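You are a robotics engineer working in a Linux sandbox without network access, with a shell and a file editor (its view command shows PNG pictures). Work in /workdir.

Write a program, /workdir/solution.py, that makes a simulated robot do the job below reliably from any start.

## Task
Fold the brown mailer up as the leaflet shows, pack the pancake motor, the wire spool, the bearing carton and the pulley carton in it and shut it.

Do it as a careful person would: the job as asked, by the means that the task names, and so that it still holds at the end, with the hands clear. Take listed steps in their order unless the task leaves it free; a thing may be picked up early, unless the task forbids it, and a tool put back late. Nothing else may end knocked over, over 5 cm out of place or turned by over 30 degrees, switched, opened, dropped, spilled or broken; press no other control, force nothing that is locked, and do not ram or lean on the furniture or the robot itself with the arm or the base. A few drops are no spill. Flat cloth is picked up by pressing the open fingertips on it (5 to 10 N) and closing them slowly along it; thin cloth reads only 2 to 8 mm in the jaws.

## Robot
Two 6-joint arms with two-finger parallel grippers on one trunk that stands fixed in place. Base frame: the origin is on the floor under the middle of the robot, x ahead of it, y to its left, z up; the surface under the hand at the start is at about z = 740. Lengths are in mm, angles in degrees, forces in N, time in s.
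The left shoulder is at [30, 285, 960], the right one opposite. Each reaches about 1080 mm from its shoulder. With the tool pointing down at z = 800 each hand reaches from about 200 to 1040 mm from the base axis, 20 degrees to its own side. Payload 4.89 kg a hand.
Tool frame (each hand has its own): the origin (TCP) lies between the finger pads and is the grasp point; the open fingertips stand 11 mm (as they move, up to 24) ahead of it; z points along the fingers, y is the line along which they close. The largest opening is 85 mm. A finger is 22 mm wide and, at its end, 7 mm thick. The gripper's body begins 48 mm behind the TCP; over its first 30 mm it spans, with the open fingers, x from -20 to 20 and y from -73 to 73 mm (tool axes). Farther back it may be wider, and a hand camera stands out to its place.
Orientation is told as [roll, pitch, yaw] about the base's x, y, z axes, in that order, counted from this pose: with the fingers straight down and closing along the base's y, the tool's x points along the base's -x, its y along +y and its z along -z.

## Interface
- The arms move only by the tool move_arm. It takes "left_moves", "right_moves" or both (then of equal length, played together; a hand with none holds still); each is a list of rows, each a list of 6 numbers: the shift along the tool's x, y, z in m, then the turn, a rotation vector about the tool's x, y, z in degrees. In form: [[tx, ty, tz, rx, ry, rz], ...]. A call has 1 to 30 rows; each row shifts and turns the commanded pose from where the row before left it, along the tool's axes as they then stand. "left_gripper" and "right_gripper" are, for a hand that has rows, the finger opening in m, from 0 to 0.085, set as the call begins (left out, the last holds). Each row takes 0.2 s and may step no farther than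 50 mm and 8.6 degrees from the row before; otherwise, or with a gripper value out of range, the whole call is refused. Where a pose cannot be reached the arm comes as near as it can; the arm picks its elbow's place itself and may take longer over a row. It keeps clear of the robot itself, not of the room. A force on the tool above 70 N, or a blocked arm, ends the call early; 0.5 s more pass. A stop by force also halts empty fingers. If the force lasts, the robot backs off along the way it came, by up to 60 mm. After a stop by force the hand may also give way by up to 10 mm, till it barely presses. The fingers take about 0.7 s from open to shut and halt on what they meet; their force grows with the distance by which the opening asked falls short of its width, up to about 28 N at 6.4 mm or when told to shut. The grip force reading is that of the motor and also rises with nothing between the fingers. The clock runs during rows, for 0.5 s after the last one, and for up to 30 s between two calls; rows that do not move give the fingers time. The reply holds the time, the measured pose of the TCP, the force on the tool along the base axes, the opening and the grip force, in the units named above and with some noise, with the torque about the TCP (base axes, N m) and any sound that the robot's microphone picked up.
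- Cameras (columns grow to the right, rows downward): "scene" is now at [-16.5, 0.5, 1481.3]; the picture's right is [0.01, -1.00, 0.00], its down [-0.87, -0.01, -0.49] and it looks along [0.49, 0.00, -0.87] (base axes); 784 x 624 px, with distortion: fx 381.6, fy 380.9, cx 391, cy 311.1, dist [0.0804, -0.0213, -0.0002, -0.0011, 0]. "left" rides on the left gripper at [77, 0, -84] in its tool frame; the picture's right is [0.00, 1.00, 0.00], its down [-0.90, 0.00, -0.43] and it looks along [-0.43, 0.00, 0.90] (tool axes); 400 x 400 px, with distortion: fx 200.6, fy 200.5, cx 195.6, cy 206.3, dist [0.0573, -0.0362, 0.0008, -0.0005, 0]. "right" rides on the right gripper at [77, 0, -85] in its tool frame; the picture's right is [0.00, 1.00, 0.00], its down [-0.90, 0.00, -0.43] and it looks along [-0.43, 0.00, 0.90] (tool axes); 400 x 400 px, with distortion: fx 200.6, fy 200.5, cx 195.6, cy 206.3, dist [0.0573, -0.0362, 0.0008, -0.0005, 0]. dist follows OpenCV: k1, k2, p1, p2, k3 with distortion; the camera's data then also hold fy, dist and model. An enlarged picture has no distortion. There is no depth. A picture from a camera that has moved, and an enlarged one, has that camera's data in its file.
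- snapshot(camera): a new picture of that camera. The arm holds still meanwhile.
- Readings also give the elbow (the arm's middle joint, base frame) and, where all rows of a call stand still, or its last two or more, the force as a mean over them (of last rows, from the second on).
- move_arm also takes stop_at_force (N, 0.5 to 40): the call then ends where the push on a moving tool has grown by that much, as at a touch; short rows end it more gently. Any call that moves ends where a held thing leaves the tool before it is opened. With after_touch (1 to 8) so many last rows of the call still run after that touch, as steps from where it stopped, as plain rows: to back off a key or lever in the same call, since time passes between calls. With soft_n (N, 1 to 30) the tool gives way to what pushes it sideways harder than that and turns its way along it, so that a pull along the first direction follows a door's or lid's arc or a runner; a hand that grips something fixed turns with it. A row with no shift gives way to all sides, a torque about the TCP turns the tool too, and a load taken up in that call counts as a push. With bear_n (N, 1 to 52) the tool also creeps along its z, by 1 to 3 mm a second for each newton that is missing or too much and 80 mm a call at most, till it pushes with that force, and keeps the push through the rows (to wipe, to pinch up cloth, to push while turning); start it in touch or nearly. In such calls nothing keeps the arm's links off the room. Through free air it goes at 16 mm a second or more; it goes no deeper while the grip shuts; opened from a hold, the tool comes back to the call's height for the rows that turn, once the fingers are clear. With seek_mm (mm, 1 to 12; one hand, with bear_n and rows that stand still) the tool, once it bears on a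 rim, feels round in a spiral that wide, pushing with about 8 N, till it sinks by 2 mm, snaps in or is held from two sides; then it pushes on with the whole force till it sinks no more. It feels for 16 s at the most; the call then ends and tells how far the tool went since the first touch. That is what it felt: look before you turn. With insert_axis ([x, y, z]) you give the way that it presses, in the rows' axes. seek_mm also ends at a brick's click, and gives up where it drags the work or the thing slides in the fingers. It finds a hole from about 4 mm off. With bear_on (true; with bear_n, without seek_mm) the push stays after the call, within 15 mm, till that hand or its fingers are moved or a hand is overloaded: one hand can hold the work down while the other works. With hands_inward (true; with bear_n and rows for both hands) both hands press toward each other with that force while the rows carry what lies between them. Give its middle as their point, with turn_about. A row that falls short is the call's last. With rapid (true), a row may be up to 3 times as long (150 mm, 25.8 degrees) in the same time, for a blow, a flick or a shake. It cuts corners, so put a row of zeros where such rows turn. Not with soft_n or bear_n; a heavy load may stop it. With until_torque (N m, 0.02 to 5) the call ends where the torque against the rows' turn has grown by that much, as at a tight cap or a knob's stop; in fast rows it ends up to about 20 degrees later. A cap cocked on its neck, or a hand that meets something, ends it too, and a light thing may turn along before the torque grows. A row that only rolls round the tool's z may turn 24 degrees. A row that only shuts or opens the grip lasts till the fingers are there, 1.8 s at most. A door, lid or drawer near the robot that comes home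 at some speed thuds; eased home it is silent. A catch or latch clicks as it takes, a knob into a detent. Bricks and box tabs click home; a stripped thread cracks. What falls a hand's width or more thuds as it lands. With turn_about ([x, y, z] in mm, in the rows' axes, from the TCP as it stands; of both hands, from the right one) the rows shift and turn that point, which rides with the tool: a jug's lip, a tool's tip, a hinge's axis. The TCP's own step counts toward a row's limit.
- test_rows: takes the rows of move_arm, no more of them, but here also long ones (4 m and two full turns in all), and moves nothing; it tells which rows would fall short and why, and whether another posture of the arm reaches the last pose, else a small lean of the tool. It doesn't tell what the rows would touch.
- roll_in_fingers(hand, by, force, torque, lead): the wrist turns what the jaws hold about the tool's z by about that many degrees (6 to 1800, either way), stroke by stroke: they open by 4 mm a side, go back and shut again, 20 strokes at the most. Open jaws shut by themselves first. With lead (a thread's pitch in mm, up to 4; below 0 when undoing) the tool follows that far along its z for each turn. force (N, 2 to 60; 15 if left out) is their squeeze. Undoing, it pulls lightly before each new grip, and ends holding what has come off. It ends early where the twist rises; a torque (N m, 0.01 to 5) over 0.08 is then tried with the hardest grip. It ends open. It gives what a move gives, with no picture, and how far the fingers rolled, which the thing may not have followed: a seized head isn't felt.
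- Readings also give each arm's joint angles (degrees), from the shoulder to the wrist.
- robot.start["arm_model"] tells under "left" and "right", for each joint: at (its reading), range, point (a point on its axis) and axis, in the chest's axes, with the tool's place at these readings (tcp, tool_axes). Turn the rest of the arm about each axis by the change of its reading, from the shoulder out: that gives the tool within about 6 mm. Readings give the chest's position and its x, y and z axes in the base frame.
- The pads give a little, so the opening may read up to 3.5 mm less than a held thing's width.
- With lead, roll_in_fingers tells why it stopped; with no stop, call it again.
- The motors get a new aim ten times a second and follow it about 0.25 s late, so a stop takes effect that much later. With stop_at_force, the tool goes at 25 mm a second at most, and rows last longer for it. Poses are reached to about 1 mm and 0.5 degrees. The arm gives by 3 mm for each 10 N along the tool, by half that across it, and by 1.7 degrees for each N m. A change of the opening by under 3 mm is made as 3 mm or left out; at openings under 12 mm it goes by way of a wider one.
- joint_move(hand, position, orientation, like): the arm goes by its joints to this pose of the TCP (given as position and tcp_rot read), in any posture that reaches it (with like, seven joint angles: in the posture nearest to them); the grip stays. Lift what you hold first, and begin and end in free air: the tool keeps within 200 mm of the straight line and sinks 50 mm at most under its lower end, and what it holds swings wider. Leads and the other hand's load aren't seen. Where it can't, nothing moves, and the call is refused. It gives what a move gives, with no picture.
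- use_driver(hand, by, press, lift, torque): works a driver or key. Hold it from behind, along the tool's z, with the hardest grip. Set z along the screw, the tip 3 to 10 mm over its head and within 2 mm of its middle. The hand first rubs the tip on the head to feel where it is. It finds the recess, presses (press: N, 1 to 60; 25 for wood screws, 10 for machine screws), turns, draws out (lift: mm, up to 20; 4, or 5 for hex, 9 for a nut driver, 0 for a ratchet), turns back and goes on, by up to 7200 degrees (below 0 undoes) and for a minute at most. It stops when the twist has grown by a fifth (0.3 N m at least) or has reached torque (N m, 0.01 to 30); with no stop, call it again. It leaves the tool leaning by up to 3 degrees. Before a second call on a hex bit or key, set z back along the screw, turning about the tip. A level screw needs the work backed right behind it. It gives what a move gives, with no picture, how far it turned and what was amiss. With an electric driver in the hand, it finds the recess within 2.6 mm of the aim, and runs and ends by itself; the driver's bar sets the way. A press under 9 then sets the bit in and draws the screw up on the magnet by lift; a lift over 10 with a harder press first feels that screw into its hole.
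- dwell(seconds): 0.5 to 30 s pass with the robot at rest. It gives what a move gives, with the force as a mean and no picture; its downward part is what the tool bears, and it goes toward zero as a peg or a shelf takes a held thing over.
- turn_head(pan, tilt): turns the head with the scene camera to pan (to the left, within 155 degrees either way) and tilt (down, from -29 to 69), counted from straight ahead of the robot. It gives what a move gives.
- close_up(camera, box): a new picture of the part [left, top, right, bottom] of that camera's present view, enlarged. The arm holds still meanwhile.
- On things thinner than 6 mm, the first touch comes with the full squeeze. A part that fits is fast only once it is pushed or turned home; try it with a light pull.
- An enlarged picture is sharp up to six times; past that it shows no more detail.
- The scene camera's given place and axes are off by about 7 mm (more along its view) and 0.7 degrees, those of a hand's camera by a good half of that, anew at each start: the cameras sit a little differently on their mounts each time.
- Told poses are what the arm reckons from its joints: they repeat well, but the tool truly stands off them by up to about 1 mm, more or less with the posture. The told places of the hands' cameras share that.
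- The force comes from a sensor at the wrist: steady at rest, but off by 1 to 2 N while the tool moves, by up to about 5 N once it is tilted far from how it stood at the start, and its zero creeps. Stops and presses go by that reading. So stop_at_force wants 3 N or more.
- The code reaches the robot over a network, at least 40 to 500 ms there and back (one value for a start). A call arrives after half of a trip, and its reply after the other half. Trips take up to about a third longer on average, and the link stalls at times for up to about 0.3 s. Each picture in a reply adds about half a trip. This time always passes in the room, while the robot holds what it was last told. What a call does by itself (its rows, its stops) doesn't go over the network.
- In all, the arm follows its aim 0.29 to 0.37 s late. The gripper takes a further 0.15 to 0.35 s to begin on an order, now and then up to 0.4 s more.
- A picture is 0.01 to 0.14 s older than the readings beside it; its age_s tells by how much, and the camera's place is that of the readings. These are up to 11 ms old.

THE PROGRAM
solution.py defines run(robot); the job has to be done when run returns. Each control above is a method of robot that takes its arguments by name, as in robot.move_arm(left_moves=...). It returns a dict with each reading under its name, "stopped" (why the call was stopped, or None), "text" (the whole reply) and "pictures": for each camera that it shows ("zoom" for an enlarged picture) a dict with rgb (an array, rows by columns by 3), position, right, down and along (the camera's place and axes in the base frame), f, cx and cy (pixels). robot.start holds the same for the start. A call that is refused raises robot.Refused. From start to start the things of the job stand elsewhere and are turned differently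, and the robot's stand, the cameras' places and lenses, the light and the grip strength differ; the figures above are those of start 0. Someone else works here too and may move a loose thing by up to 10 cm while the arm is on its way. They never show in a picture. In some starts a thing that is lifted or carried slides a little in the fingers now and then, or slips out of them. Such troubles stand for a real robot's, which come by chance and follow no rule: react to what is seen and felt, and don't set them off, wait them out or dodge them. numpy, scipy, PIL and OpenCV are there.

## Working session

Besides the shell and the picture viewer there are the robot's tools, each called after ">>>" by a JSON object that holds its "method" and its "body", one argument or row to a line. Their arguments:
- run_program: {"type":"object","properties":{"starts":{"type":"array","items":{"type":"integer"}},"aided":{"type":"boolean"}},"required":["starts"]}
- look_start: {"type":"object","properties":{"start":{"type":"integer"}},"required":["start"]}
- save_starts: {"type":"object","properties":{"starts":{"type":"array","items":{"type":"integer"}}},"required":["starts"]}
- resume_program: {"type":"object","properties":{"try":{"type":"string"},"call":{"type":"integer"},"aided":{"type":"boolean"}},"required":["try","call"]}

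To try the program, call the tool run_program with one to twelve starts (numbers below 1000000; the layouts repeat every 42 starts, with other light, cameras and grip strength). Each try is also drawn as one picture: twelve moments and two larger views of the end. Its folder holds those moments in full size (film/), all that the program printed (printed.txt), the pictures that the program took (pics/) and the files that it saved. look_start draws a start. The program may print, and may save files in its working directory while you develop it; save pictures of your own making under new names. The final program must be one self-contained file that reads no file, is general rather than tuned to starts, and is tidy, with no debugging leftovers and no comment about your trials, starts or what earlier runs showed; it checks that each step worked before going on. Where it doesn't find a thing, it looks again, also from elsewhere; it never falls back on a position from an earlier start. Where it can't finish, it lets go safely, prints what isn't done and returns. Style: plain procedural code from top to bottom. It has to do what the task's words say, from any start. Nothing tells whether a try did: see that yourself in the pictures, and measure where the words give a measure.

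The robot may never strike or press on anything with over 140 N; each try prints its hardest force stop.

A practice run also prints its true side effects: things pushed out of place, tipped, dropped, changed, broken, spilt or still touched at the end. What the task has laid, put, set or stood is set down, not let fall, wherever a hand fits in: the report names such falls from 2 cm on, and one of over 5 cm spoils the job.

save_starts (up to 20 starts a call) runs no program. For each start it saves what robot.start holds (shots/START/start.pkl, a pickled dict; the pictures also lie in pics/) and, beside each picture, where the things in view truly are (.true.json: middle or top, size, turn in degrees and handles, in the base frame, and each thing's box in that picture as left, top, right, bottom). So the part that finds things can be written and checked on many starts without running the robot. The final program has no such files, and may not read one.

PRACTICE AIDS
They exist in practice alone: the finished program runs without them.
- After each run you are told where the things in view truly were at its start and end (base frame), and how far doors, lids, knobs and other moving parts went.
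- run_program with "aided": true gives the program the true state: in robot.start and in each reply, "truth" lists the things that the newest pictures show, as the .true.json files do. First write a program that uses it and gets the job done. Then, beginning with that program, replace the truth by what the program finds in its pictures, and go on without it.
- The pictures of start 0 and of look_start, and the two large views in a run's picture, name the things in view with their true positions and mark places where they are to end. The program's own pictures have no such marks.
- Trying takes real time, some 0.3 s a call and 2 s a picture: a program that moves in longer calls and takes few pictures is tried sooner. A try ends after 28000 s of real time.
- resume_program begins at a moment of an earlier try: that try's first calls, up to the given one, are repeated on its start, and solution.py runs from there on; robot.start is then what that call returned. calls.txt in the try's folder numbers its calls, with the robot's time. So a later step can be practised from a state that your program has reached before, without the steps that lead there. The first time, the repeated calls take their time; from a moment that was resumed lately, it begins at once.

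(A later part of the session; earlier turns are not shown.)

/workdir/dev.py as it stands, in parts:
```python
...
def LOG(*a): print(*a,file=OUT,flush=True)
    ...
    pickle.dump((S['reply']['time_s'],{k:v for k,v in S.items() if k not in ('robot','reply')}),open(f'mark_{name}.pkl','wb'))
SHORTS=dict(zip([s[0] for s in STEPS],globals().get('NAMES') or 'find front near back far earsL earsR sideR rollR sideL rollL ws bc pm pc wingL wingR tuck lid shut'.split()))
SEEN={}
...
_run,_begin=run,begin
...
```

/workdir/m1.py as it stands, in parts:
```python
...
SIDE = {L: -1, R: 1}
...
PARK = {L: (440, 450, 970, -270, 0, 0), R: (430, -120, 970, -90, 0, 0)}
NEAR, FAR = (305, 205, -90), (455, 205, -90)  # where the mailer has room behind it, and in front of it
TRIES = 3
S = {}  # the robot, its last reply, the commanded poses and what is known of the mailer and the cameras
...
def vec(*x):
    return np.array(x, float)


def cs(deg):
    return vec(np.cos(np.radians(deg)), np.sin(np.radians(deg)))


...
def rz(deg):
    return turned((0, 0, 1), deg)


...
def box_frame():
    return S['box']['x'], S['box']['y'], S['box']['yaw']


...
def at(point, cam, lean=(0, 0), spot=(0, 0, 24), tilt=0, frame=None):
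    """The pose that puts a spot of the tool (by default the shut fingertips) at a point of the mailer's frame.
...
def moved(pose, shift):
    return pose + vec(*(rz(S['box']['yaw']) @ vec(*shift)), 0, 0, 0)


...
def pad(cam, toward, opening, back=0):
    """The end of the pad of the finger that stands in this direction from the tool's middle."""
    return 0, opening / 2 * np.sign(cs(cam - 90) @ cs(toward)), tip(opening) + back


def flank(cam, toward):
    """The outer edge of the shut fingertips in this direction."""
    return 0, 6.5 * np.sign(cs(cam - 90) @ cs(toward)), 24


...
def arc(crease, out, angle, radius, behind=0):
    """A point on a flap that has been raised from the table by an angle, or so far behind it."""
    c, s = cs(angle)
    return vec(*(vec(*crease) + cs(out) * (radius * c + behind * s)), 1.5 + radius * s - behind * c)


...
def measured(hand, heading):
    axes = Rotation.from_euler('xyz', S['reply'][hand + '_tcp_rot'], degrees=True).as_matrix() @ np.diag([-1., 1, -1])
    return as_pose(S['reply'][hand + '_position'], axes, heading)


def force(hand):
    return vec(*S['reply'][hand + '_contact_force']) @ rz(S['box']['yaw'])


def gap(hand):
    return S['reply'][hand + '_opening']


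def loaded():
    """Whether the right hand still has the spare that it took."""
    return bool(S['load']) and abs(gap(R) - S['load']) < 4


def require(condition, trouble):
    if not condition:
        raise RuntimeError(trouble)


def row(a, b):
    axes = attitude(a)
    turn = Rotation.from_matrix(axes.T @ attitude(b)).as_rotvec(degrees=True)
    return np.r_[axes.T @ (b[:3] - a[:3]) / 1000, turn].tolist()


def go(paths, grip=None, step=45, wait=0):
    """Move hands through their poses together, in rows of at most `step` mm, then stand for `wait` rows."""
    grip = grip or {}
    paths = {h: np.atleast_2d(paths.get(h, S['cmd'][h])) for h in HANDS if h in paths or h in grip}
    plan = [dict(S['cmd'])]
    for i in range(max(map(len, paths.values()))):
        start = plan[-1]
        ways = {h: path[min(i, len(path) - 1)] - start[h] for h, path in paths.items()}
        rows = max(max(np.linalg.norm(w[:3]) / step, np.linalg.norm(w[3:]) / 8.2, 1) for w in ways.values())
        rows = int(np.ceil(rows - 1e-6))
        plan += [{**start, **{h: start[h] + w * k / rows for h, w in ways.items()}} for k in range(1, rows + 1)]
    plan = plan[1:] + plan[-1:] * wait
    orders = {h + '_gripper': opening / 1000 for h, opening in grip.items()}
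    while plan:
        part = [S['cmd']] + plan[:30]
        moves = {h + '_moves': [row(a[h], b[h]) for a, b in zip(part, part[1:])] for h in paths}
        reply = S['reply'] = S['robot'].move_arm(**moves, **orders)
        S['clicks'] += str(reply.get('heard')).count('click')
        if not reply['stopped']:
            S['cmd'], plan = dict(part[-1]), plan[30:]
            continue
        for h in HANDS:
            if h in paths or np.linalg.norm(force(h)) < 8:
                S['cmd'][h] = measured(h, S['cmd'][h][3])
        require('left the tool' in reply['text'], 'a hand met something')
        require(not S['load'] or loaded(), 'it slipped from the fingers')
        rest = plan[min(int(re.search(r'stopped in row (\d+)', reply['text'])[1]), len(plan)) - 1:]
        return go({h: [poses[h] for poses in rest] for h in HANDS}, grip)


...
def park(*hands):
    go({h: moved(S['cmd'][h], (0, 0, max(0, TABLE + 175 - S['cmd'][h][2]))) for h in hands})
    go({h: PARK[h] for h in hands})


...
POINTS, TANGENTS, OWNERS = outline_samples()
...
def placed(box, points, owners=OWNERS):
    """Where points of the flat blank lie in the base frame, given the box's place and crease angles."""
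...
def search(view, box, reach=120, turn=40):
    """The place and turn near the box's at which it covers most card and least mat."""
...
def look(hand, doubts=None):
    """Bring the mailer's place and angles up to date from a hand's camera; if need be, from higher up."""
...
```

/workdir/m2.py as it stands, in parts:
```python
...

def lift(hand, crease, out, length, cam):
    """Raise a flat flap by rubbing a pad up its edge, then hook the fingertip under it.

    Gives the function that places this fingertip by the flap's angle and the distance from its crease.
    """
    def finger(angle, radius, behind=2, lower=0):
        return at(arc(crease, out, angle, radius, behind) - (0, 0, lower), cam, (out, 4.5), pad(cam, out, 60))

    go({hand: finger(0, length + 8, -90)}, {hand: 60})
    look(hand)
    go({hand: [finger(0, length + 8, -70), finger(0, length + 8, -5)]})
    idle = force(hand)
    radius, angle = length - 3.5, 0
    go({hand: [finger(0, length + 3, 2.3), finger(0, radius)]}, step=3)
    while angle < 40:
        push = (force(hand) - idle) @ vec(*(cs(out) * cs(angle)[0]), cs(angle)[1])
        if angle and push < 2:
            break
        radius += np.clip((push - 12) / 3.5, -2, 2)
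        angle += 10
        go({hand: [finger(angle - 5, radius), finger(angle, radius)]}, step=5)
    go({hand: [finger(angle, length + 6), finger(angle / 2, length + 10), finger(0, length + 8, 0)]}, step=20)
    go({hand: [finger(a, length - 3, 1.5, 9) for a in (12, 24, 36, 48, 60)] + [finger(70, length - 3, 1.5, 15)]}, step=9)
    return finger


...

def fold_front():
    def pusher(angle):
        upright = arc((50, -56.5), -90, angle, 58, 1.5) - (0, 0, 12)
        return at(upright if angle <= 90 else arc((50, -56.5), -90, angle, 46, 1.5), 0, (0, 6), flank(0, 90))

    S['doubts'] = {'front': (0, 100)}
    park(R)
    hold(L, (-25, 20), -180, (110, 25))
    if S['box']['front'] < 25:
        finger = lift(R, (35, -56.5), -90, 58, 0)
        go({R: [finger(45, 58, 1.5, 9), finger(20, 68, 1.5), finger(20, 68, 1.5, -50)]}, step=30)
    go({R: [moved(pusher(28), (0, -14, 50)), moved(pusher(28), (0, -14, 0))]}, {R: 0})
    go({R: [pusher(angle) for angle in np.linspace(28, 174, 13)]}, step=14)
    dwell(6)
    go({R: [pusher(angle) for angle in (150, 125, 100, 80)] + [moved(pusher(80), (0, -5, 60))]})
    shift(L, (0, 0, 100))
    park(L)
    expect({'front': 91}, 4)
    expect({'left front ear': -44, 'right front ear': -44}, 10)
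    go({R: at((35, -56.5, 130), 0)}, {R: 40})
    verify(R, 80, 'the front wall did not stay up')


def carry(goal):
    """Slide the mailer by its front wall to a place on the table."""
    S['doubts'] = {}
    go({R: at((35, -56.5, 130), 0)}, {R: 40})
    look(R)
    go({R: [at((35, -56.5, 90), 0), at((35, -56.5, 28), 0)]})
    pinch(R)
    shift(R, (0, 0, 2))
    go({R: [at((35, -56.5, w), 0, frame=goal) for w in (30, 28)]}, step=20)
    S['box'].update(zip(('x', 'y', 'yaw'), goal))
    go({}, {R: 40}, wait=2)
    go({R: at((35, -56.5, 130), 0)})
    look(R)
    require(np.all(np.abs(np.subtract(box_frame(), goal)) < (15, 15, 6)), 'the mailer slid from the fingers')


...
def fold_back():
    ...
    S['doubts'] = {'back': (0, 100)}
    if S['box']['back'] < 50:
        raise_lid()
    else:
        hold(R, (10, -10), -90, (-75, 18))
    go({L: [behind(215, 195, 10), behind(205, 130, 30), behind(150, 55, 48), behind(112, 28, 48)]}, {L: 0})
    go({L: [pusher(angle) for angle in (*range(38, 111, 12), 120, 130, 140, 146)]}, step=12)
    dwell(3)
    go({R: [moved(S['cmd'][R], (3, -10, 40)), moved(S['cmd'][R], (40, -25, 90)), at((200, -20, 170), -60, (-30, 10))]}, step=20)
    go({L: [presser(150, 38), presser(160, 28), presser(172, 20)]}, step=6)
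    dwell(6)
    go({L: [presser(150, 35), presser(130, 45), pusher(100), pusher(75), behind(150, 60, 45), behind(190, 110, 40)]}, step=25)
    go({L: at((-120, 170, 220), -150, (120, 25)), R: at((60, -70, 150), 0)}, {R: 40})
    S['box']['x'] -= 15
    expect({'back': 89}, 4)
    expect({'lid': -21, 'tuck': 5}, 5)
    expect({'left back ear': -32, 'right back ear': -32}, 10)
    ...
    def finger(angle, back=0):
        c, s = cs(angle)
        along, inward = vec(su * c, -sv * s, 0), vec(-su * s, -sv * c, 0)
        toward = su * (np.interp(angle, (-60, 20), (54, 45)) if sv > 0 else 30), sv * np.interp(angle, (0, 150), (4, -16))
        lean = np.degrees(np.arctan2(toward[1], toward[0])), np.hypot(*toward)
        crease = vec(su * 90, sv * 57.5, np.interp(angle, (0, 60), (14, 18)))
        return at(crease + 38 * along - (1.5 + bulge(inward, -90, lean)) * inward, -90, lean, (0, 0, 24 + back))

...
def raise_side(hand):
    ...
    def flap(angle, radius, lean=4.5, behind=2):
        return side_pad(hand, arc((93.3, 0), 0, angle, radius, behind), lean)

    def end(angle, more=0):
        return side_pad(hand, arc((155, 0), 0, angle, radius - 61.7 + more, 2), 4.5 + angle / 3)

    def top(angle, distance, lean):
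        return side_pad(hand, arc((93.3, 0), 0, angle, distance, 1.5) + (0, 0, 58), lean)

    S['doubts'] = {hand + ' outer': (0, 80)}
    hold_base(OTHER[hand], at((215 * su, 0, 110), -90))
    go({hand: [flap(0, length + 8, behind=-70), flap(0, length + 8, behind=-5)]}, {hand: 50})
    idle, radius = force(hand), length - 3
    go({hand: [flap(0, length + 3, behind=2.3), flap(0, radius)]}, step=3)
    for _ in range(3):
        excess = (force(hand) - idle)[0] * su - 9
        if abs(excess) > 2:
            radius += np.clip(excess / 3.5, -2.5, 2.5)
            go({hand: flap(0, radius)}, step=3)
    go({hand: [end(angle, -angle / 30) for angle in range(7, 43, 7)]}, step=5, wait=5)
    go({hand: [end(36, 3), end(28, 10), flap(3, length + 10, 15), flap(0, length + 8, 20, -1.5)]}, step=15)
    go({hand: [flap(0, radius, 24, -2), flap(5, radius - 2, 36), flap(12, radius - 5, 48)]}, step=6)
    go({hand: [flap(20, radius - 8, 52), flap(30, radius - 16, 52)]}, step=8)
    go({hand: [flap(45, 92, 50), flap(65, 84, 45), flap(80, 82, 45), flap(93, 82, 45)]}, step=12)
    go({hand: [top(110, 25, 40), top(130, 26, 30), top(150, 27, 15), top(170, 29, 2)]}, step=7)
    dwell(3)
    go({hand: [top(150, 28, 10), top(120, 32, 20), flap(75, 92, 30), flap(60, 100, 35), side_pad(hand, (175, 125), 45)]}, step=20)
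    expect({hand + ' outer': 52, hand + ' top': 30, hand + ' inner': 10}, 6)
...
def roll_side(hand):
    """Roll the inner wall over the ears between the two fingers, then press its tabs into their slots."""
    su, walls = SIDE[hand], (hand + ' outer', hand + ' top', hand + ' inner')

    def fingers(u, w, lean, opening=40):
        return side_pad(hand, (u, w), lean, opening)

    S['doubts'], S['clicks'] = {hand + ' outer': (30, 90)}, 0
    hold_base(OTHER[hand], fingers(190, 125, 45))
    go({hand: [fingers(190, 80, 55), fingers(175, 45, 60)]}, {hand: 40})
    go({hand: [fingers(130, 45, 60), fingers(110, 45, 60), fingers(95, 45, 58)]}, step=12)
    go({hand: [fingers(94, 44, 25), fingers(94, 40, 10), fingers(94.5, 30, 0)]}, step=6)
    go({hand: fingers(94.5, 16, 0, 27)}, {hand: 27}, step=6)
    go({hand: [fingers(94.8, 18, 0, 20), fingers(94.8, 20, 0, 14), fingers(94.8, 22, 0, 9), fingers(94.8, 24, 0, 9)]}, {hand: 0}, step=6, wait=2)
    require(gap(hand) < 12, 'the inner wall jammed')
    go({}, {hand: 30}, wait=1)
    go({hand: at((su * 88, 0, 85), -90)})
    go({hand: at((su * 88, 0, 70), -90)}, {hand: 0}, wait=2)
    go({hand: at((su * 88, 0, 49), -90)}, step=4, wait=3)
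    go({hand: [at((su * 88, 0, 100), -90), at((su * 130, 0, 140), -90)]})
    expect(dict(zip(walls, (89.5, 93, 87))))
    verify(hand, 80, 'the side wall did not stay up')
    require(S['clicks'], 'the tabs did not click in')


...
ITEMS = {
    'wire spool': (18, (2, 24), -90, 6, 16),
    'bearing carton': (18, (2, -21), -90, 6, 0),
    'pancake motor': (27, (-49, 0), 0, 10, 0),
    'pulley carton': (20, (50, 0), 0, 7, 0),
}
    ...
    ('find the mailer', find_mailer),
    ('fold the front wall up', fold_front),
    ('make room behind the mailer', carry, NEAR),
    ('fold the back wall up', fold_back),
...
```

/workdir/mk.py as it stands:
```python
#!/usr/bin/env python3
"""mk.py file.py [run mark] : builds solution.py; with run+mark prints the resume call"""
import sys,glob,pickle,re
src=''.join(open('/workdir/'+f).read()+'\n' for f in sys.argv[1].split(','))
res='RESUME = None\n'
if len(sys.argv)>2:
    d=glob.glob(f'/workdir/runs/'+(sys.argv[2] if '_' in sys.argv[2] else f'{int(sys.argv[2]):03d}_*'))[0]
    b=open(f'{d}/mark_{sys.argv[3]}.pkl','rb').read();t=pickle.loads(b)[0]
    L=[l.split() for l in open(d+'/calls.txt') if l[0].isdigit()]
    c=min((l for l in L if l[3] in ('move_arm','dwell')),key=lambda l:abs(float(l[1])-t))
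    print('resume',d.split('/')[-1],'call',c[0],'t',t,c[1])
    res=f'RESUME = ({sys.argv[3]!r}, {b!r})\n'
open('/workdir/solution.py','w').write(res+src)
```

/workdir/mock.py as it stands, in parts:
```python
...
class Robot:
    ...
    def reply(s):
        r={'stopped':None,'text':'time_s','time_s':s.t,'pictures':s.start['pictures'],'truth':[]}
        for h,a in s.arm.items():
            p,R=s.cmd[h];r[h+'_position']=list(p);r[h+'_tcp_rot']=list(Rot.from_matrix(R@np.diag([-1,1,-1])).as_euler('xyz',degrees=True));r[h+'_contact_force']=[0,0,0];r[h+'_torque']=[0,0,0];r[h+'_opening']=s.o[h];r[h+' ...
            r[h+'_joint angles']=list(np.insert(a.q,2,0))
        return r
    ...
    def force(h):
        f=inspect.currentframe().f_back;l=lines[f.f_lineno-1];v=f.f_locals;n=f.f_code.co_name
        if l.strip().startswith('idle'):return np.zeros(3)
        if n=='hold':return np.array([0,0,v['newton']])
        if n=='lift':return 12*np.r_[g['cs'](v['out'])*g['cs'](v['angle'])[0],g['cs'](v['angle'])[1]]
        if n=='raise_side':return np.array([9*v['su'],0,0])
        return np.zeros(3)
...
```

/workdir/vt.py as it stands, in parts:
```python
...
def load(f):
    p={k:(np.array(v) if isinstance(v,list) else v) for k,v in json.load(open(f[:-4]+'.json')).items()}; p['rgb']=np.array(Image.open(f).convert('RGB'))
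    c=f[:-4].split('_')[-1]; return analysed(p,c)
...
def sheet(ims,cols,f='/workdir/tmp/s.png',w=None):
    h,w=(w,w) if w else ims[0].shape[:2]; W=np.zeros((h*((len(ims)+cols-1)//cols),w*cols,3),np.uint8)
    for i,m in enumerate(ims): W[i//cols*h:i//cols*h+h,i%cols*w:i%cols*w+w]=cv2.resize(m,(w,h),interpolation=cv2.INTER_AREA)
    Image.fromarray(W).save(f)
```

```bash
cd /workdir && cut -c1-200 runs/034_start7/moves.txt; ls runs/034_start7/pics/*.png; python3 - <<'E'
exec(open('/workdir/vt.py').read())
import glob
fs=sorted(glob.glob('/workdir/runs/034_start7/pics/*.png'))
ims=[np.array(Image.open(f).convert('RGB')) for f in fs if 'scene' not in f][-4:]
sheet(ims,4)
E
```

```text
177.9 x move |l[-5.9 24.9 29.4] F[-4.  10.9 15.9] o0.0 |r[ 8.4 -8.4  5.8] F[ 5.4 -2.3 27.4] o0.0 back=141 front=90 lid=-49 RFE=-43 LBE=-12 RBE=-12 tuck=10  
179.2 x move |l[-5.9 24.9 29.4] F[-3.7 10.6 16.3] o0.0 |r[ 8.4 -8.4  5.9] F[ 3.4 -1.3 20.8] o0.0 back=141 front=90 lid=-49 RFE=-43 LBE=-12 RBE=-12 tuck=10  
180.5 x move |l[-5.9 24.8 29.3] F[-3.6  9.9 16.1] o0.0 |r[ 8.4 -8.5  6. ] F[ 1.5  2.  13.8] o0.0 back=141 front=90 lid=-49 RFE=-43 LBE=-13 RBE=-13 tuck=10  
181.8 x move |l[-5.7 23.1 29.3] F[-3.   6.6 16.1] o0.0 |r[  9.2 -11.8   6. ] F[ 1.5 -2.7  7.9] o0.0 back=141 front=90 lid=-48 RFE=-43 LBE=-13 RBE=-13 LFE=-43  
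183.1 x move |l[-5.7 23.1 29.3] F[-2.7  6.8 16.4] o0.0 |r[  9.9 -12.    6.4] F[-1.3 -0.3  1.5] o0.0 back=141 front=90 lid=-49 RFE=-43 LBE=-13 RBE=-13 tuck=10  
184.4 x move |l[-5.6 22.9 29. ] F[-3.   6.2 15.3] o0.0 |r[ 10.4 -12.8   9.8] F[ 1.  -1.  -0.8] o0.0 back=141 front=90 lid=-49 RFE=-43 LBE=-12 RBE=-12 tuck=10  
185.7 x move |l[-5.6 22.9 29.1] F[-3.   6.1 15.4] o0.0 |r[ 10.4 -12.7  12.8] F[ 0.8 -0.5 -0.6] o0.0 back=141 front=90 lid=-49 RFE=-43 LBE=-12 RBE=-12 tuck=10  
187.0 x move |l[-5.6 22.9 29. ] F[-3.   6.  15.2] o0.0 |r[ 10.7 -14.1  16. ] F[ 0.5 -0.7 -0.6] o0.0 back=141 front=90 lid=-48 RFE=-43 LBE=-12 RBE=-12 LFE=-43  
188.3 x move |l[-5.6 22.9 29.1] F[-3.   6.2 15.6] o0.0 |r[ 10.6 -14.3  19.6] F[ 1.  -0.8 -0.2] o0.0 back=141 front=90 lid=-48 RFE=-43 LBE=-12 RBE=-12 tuck=10  
189.7 x move |l[-5.6 22.9 29. ] F[-2.9  6.1 15.4] o0.0 |r[ 10.9 -15.7  22.7] F[ 0.8 -0.3 -0.7] o0.0 back=141 front=90 lid=-48 RFE=-43 LBE=-11 RBE=-11 tuck=10  
runs/034_start7/pics/110_scene.png
runs/034_start7/pics/111_left.png
runs/034_start7/pics/112_right.png
runs/034_start7/pics/124_scene.png
runs/034_start7/pics/125_left.png
runs/034_start7/pics/126_right.png
```

View /workdir/tmp/s.png

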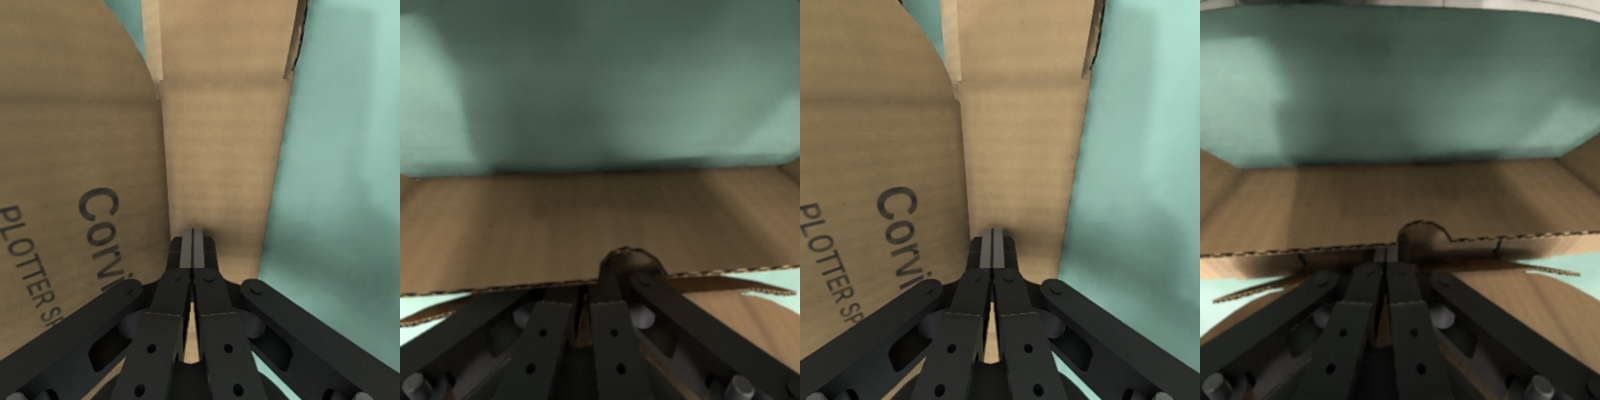

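```bash
cd /workdir && cat > tmp/l.py <<'E'
exec(open('/workdir/vt.py').read())
for n in range(20):
    T={t['name']:t for t in json.load(open(f'/workdir/shots/{n}/pics/000_scene.true.json'))['things']}
    m=T['brown mailer']; lf=T['mailer leaflet']
    S['box']={'x':m['centre'][0],'y':m['centre'][1],'yaw':m['yaw']}
    c=np.mean([T[k]['centre'][:2] for k in ITEMS],axis=0); by=T['pulley carton']['yaw']
    out=[]
    for target in (None,210,225):
        b=dict(S['box']); d=0
        if target:
            d=max(0,(target-at((50,-134,0),0)[0])/cs(b['yaw']+90)[0]); b['x'],b['y']=at((0,d,0),0)[:2]
        P=placed(b,POINTS)[:,:2]
        q=(P-c)@rz(by)[:2,:2]; db=np.min(np.max(np.abs(q)-(75,85),axis=1))
        dl=np.min(-108-(P-lf['centre'][:2])@cs(lf['yaw']+90))
        out.append(vec(d,db,dl))
    print(n,vec(*m['centre'][:2],m['yaw']),vec(*lf['centre'][:2],lf['yaw']),lf['size'],*out)
E
python3 tmp/l.py
```

```text
0 [360. 152. -83.] [758. 172. -88.] [420.0, 193.0, 265.0] [ 0.  19.7 11.3] [ 0.  19.7 11.3] [ 0.  19.7 11.3]
1 [ 363.  155. -115.] [765. 143. -90.] [420.0, 193.0, 265.0] [ 0.  47.3 20.1] [ 0.  47.3 20.1] [ 5.  45.2 15.6]
2 [ 334.  206. -108.] [787. 164. -85.] [420.0, 193.0, 265.0] [  0.  101.2  64. ] [19.9 89.1 45.8] [35.6 78.1 31.2]
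3 [ 377.  165. -108.] [755. 155. -92.] [420.0, 193.0, 265.0] [ 0.  39.8 -9.7] [ 0.  39.8 -9.7] [ 0.  39.8 -9.7]
4 [359. 172. -78.] [754. 148. -80.] [420.0, 193.0, 265.0] [ 0.  61.7 -0.4] [ 0.  61.7 -0.4] [ 0.  61.7 -0.4]
5 [308. 211. -94.] [742. 199. -79.] [420.0, 193.0, 265.0] [ 0.  77.4 35.6] [39.3 77.7 -2.3] [ 54.3  78.3 -16.8]
6 [306. 207. -87.] [ 788.  177. -100.] [420.0, 193.0, 265.0] [ 0.  67.9 91.5] [35.2 72.2 57.1] [50.3 74.  42.5]
7 [385. 189. -75.] [773. 155. -88.] [420.0, 193.0, 265.0] [ 0.  65.3 -1.9] [ 0.  65.3 -1.9] [ 0.  65.3 -1.9]
8 [ 366.  163. -123.] [788. 155. -91.] [420.0, 193.0, 265.0] [ 0.  58.1 48.7] [ 0.  58.1 48.7] [ 0.  58.1 48.7]
9 [ 306.  135. -101.] [754. 188. -86.] [420.0, 193.0, 265.0] [ 0.  25.5 62.5] [45.9  9.  18.1] [61.2  3.5  3.4]
10 [320. 206. -77.] [743. 200. -82.] [420.0, 193.0, 265.0] [ 0.  89.3 30.9] [ 9.6 91.6 21.4] [25.  95.3  6. ]
11 [300. 125. -75.] [787. 162. -91.] [420.0, 193.0, 265.0] [ 0.  12.5 98.4] [27.4 11.4 72.1] [43.  11.6 57.1]
12 [330. 216. -65.] [754. 180. -89.] [420.0, 193.0, 265.0] [ 0.  80.6 40.6] [ 0.  80.6 40.6] [ 0.  80.6 40.6]
13 [296. 191. -87.] [ 785.  156. -105.] [420.0, 193.0, 265.0] [ 0.  81.4 94.4] [45.3 83.  51.3] [60.3 83.5 37. ]
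14 [296. 108. -98.] [ 758.  194. -100.] [420.0, 193.0, 265.0] [ 0.  28.2 54.8] [54.2  8.8  0.6] [ 69.3   3.4 -14.5]
15 [334. 154. -77.] [755. 158. -88.] [420.0, 193.0, 265.0] [ 0.  36.7 32.3] [ 0.  36.7 32.3] [10.6 37.7 21.9]
16 [319. 134. -84.] [789. 166. -94.] [420.0, 193.0, 265.0] [ 0.  21.3 78. ] [19.1 20.  59.2] [34.2 18.9 44.3]
17 [ 382.  129. -121.] [768. 152. -95.] [420.0, 193.0, 265.0] [ 0.  45.7  1.6] [ 0.  45.7  1.6] [ 0.  45.7  1.6]
18 [299. 180. -90.] [774. 174. -88.] [420.0, 193.0, 265.0] [ 0.  73.2 89.2] [45.  72.4 44.3] [60.  72.1 29.3]
19 [ 360.  179. -113.] [753. 180. -99.] [420.0, 193.0, 265.0] [ 0.  72.7 -0.3] [ 0.  72.7 -0.3] [ 8.6 73.2 -8.6]
```

```bash
cd /workdir && cat > x1.py <<'E'
def run(robot):
    _begin(robot)
    park(L,R)
    def ok(poses,hand=R):
        ps=[S['cmd'][hand]]+poses
        r=robot.test_rows(**{hand+'_moves':[row(a,b) for a,b in zip(ps,ps[1:])]})
        return r['text']
    first=1
    for yaw in (-120,-90,-65):
      for y in (100,160,220):
        res=[]
        for kind in range(3):
          lo,hi=240,400
          while hi-lo>6:
            x=(lo+hi)/2; S['box'].update(x=x,y=y,yaw=yaw)
            if kind==0: p=at(arc((35,-56.5),-90,0,68,2),0,(-90,4.5),pad(0,-90,60))
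            if kind==1: p=moved(at(arc((50,-56.5),-90,28,58,1.5)-(0,0,12),0,(0,6),flank(0,90)),(0,-14,0))
            if kind==2: p=at((0,-140,4),-90,(90,22))
            t=ok([moved(p,(0,100,100)),moved(p,(0,0,100)),moved(p,(0,0,50)),p])
            if first or (x==320 and yaw==-90 and y==160): LOG(t); first=0
            if 'short' in t and 'would fall short' in t or 'short by' in t: lo=x
            else: hi=x
          S['box']['x']=hi; res.append((hi,round(at((50,-134,0),0)[0])))
        LOG(yaw,y,res)
E
./mk.py m1.py,m2.py,dev.py,x1.py
```

```text
(no output)
```

>>> {"method": "run_program", "body": {
  "starts": [5],
  "aided": true
}}

```text
start 5: the program ran to its end; ended at 25 s after 137 calls; force stops 0; side effects: none; picture: runs/035_start5/film.png
truly, at the start (base frame, mm): brown mailer middle [308.0, 211.0, 741.0], turned -94.0 degrees; pancake motor middle [451.0, -177.0, 764.0], turned -109.0 degrees; brown mailer inside top [312.0, 211.0, 743.0], turned -94.0 degrees; wire spool middle [426.0, -249.0, 758.0], turned -109.0 degrees; bearing carton middle [371.0, -149.0, 758.0], turned -109.0 degrees; pulley carton middle [346.0, -221.0, 759.0], turned -109.0 degrees; spares board middle [399.0, -199.0, 744.0], turned -109.0 degrees; mailer leaflet middle [742.0, 199.0, 873.0], turned -79.0 degrees; brown mailer tuck flap middle [557.0, 193.0, 741.0], turned to -0.0 degrees (shut 90.0, open 0.0); brown mailer right lid wing middle [470.0, 96.0, 741.0], turned to 0.0 degrees (shut 90.0, open 0.0); brown mailer lid middle [477.0, 199.0, 741.0], turned to -0.0 degrees (shut 90.0, open 0.0); brown mailer back wall middle [393.0, 205.0, 741.0], turned to -0.0 degrees (shut 90.0, open 0.0); brown mailer right back ear middle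 [384.0, 91.0, 741.0], turned to 0.0 degrees (shut 90.0, open 0.0); brown mailer left lid wing middle [485.0, 302.0, 741.0], turned to 0.0 degrees (shut 90.0, open 0.0); brown mailer left back ear middle [400.0, 320.0, 741.0], turned to 0.0 degrees (shut 90.0, open 0.0); brown mailer right inner wall middle [295.0, 25.0, 741.0], turned to 0.0 degrees (shut 90.0, open 0.0)
truly, at the end (base frame, mm): brown mailer middle [308.0, 211.0, 741.0], turned -94.0 degrees; pancake motor middle [451.0, -177.0, 764.0], turned -109.0 degrees; brown mailer inside top [312.0, 211.0, 743.0], turned -94.0 degrees; wire spool middle [426.0, -249.0, 758.0], turned -109.0 degrees; bearing carton middle [371.0, -149.0, 758.0], turned -109.0 degrees; pulley carton middle [346.0, -221.0, 759.0], turned -109.0 degrees; spares board middle [399.0, -199.0, 744.0], turned -109.0 degrees; brown mailer left inner wall middle [321.0, 397.0, 741.0], turned to 0.0 degrees (shut 90.0, open 0.0); brown mailer left back ear middle [400.0, 320.0, 741.0], turned to 0.0 degrees (shut 90.0, open 0.0); brown mailer left wall top middle [319.0, 366.0, 741.0], turned to 0.0 degrees (shut 90.0, open 0.0); brown mailer left lid wing middle [485.0, 302.0, 741.0], turned to 0.0 degrees (shut 90.0, open 0.0); brown mailer left outer wall middle [317.0, 334.0, 741.0], turned to -0.0 degrees (shut 90.0, open 0.0); brown mailer right inner wall middle [295.0, 25.0, 741.0], turned to 0.0 degrees (shut 90.0, open 0.0); brown mailer right back ear middle [384.0, 91.0, 741.0], turned to 0.0 degrees (shut 90.0, open 0.0); brown mailer right lid wing middle [470.0, 96.0, 741.0], turned to 0.0 degrees (shut 90.0, open 0.0); brown mailer right wall top middle [297.0, 57.0, 741.0], turned to 0.0 degrees (shut 90.0, open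 0.0)
truly, parts that move: brown mailer tuck flap turns from 90 (shut) to 0 (open) degrees: -0 at the start, -0 to -0 on the way, -0 at the end; brown mailer right lid wing turns from 90 (shut) to 0 (open) degrees: 0 at the start, 0 to 0 on the way, 0 at the end; brown mailer lid turns from 90 (shut) to 0 (open) degrees: -0 at the start, -0 to -0 on the way, -0 at the end; brown mailer back wall turns from 90 (shut) to 0 (open) degrees: -0 at the start, -0 to -0 on the way, -0 at the end; brown mailer right back ear turns from 90 (shut) to 0 (open) degrees: 0 at the start, 0 to 0 on the way, 0 at the end; brown mailer left lid wing turns from 90 (shut) to 0 (open) degrees: 0 at the start, 0 to 0 on the way, 0 at the end; brown mailer left back ear turns from 90 (shut) to 0 (open) degrees: 0 at the start, 0 to 0 on the way, 0 at the end; brown mailer right inner wall turns from 90 (shut) to 0 (open) degrees: 0 at the start, 0 to 0 on the way, 0 at the end
```

```bash
cd /workdir && cut -c1-400 runs/035_start5/log.txt
```

```text
right hand would fall short: row 4 (row 4: the arm would meet the robot's body; short by 16.0 mm and 0.0 degrees; no clear posture reaches the last pose from here; it does with the tool turned by [-4.0, 14.0, -1.0] degrees about the base axes)
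-120 100 [(340.0, 199), (355.0, 214), (315.0, 174)]
-120 160 [(340.0, 199), (355.0, 214), (350.0, 209)]
-120 220 [(365.0, 224), (400, 259), (370.0, 229)]
-90 100 [(340.0, 206), (350.0, 216), (310.0, 176)]
right hand would fall short: row 4 (row 4: the arm would meet the robot's body; short by 16.0 mm and 0.0 degrees; no clear posture reaches the last pose from here; it does with the tool turned by [0.0, 15.0, 0.0] degrees about the base axes)
right hand would fall short: row 4 (row 4: the arm would meet the robot's body; short by 34.0 mm and 0.0 degrees; no clear posture reaches the last pose from here)
every row is in reach
-90 160 [(340.0, 206), (350.0, 216), (310.0, 176)]
-90 220 [(340.0, 206), (350.0, 216), (355.0, 221)]
-65 100 [(315.0, 215), (315.0, 215), (320.0, 220)]
-65 160 [(315.0, 215), (315.0, 215), (320.0, 220)]
-65 220 [(315.0, 215), (315.0, 215), (320.0, 220)]
```

```bash
cd /workdir && cp m1.py tmp/m1_a.py && cp m2.py tmp/m2_a.py && python3 - <<'E'
s=open('m1.py').read()
def rep(a,b):
    global s
    assert s.count(a)==1,(s.count(a),a); s=s.replace(a,b)
rep("""        for h in HANDS:
            if h in paths or np.linalg.norm(force(h)) < 8:
                S['cmd'][h] = measured(h, S['cmd'][h][3])
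        require('left the tool' in reply['text'], 'a hand met something')
        require(not S['load'] or loaded(), 'it slipped from the fingers')
        rest = plan[min(int(re.search(r'stopped in row (\\d+)', reply['text'])[1]), len(plan)) - 1:]
        return go({h: [poses[h] for poses in rest] for h in HANDS}, grip)
""","""        S['cmd'] = {**S['cmd'], **{h: measured(h, S['cmd'][h][3]) for h in paths}}
        require('left the tool' in reply['text'], 'a hand met something')
        require(not S['load'] or loaded(), 'it slipped from the fingers')
        for h in set(HANDS) - set(paths):  # a stop slackens the other arm too, until that moves again
            go({h: [moved(S['cmd'][h], (0, 0, 1)), S['cmd'][h]]})
        rest = plan[min(int(re.search(r'stopped in row (\\d+)', reply['text'])[1]), len(plan)) - 1:]
        return go({h: [poses[h] for poses in rest] for h in paths}, grip)
""")
rep("""NEAR, FAR = (305, 205, -90), (455, 205, -90)  # where the mailer has room behind it, and in front of it
""","""FLAT = 335, 190, -72  # where the flat mailer is in easy reach
NEAR, FAR = (305, 205, -90), (455, 205, -90)  # where it has room behind it, and in front of it
""")
open('m1.py','w').write(s)
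s=open('m2.py').read()
rep('''def lift(hand, crease, out, length, cam):
''','''def meet_edge(hand, finger, length, out, newton):
    """Set a finger on the table beside a flat flap and press its pad against the edge.

    Gives the force reading in free air and the distance from the crease at which the pad presses as asked.
    """
    go({hand: [finger(0, length + 8, behind=-70), finger(0, length + 8, behind=-5)]})
    idle = force(hand)
    go({hand: finger(0, length + 6, behind=2.8)}, step=3)
    depth = 2.8 - np.clip(((force(hand) - idle)[2] - 2) / 3.2, -.7, 2)
    radius, lacking = length, 6
    for _ in range(6):
        radius -= np.clip(lacking / 2.8, -2.5, 2.5)
        go({hand: finger(0, radius, behind=depth)}, step=3)
        lacking = newton - (force(hand) - idle)[:2] @ cs(out)
        if abs(lacking) < 2:
            break
    require(lacking < 5, 'the finger missed the edge of the flap')
    return idle, radius


def lift(hand, crease, out, length, cam):
''')
rep('''    go({hand: [finger(0, length + 8, -70), finger(0, length + 8, -5)]})
    idle = force(hand)
    radius, angle = length - 3.5, 0
    go({hand: [finger(0, length + 3, 2.3), finger(0, radius)]}, step=3)
    while angle < 40:
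        push = (force(hand) - idle) @ vec(*(cs(out) * cs(angle)[0]), cs(angle)[1])
        if angle and push < 2:
            break
        radius += np.clip((push - 12) / 3.5, -2, 2)
        angle += 10
        go({hand: [finger(angle - 5, radius), finger(angle, radius)]}, step=5)
''','''    idle, radius = meet_edge(hand, finger, length, out, 12.5)
    for angle in (10, 20, 30, 40):
        go({hand: [finger(angle - 5, radius), finger(angle, radius)]}, step=5)
        push = (force(hand) - idle) @ vec(*(cs(out) * cs(angle)[0]), cs(angle)[1])
        if push < 2:
            break
        radius += np.clip((push - 12.5) / 3.5, -2, 2)
    require(angle == 40, 'the pad slipped off the edge of the flap')
''')
rep('''def fold_front():
''','''def lies_at(goal):
    return np.all(np.abs(np.subtract(box_frame(), goal)) < (15, 15, 7))


def slide_blank():
    """If the front flap lies too near the robot, slide the blank by a fingertip in the notch behind each back ear."""
    def notch(hand, w, frame=None):
        return at((125 * SIDE[hand], 123, w), -90 + 90 * SIDE[hand], frame=frame)

    x, y = at((50, -134, 0), 0)[:2]
    if x > 222 and y < 190:
        return
    go({hand: notch(hand, 120) for hand in HANDS}, dict.fromkeys(HANDS, 0))
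    look(R)
    go({hand: [notch(hand, 120), notch(hand, 7)] for hand in HANDS})
    go({hand: notch(hand, -.7) for hand in HANDS}, step=4)
    frames = [(*FLAT[:2], yaw) for yaw in np.linspace(S['box']['yaw'], FLAT[2], 7)]
    go({hand: [notch(hand, -.7, frame) for frame in frames] for hand in HANDS}, step=15)
    S['box'].update(zip(('x', 'y', 'yaw'), FLAT))
    go({hand: notch(hand, 120) for hand in HANDS})
    look(R)
    require(lies_at(FLAT), 'the blank did not follow the fingers')


def fold_front():
''')
rep("""    require(np.all(np.abs(np.subtract(box_frame(), goal)) < (15, 15, 6)), 'the mailer slid from the fingers')""","""    require(lies_at(goal), 'the mailer slid from the fingers')""")
rep("""    go({R: [moved(S['cmd'][R], (3, -10, 40)), moved(S['cmd'][R], (40, -25, 90)), at(""","""    go({L: moved(S['cmd'][L], (0, 3, 0)), R: moved(S['cmd'][R], (0, -2, 14))}, step=3)
    go({R: [moved(S['cmd'][R], (3, -8, 26)), moved(S['cmd'][R], (40, -23, 76)), at(""")
rep("""    go({hand: [flap(0, length + 8, behind=-70), flap(0, length + 8, behind=-5)]}, {hand: 50})
    idle, radius = force(hand), length - 3
    go({hand: [flap(0, length + 3, behind=2.3), flap(0, radius)]}, step=3)
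    for _ in range(3):
        excess = (force(hand) - idle)[0] * su - 9
        if abs(excess) > 2:
            radius += np.clip(excess / 3.5, -2.5, 2.5)
            go({hand: flap(0, radius)}, step=3)
""","""    go({hand: flap(0, length + 8, behind=-90)}, {hand: 50})
    _, radius = meet_edge(hand, flap, length, 90 - 90 * su, 9)
""")
rep("""    require(gap(hand) < 12, 'the inner wall jammed')
""","""    require(gap(hand) < 12, 'the inner wall jammed')
    go({hand: fingers(94.8, 4, 0, 9)}, step=4, wait=1)
    go({hand: fingers(94.8, 16, 0, 9)}, step=6)
""")
rep("""    go({hand: at((su * 88, 0, 49), -90)}, step=4, wait=3)
""","""    for depth in (49, 42):
        go({hand: at((su * 88, 0, depth), -90)}, step=4, wait=3)
        if S['clicks'] > 1:
            break
""")
rep("""    ('fold the front wall up', fold_front),
""","""    ('bring the mailer within reach', slide_blank),
    ('fold the front wall up', fold_front),
""")
open('m2.py','w').write(s)
s=open('dev.py').read()
rep("'find front near","'find slide front near")
open('dev.py','w').write(s)
s=open('mock.py').read()
rep("""        if n=='raise_side':return np.array([9*v['su'],0,0])""","""        if n=='meet_edge':return np.r_[v['newton']*g['cs'](v['out']),2]""")
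open('mock.py','w').write(s)
E
./mk.py m1.py,m2.py,dev.py; for n in 5 14 8 11 2; do echo "== $n"; python3 mock.py $n | grep -E "slide|front|total|Error|line" ; done
```

```text
== 5
total time 564 calls 244
== 14
total time 568 calls 244
== 8
total time 569 calls 244
== 11
total time 567 calls 244
== 2
total time 568 calls 244
```

```bash
cd /workdir && python3 mock.py 14 | cut -c1-150
```

```text
   MOCK far 578 {'right body~lid': -20, 'right body~tuck': -34}
   MOCK earsL 662 {'left self': 11}
   MOCK sideR 707 {'arms': (10, 'body', 'finger', 10)}
   MOCK rollR 729 {'right body~right inner': 0}
   MOCK rollR 732 {'right finger~right inner': -8}
   MOCK sideL 707 {'arms': (10, 'finger', 'body', 10)}
   MOCK rollL 729 {'left body~left inner': 0}
   MOCK rollL 732 {'left finger~left inner': -10}
   MOCK tuck 906 {'left cam~tuck': 2, 'left cam~left wing': -17}
   MOCK tuck 909 {'left cam~left wing': -5}
   MOCK shut 943 {'left body~tuck': -4}
   MOCK shut 945 {'left body~tuck': -7}
   MOCK shut 946 {'left finger~tuck': -14}
   MOCK shut 948 {'left body~tuck': -9}
   MOCK shut 950 {'left finger~tuck': -10}
The mailer is folded, packed and shut.
total time 568 calls 244
```

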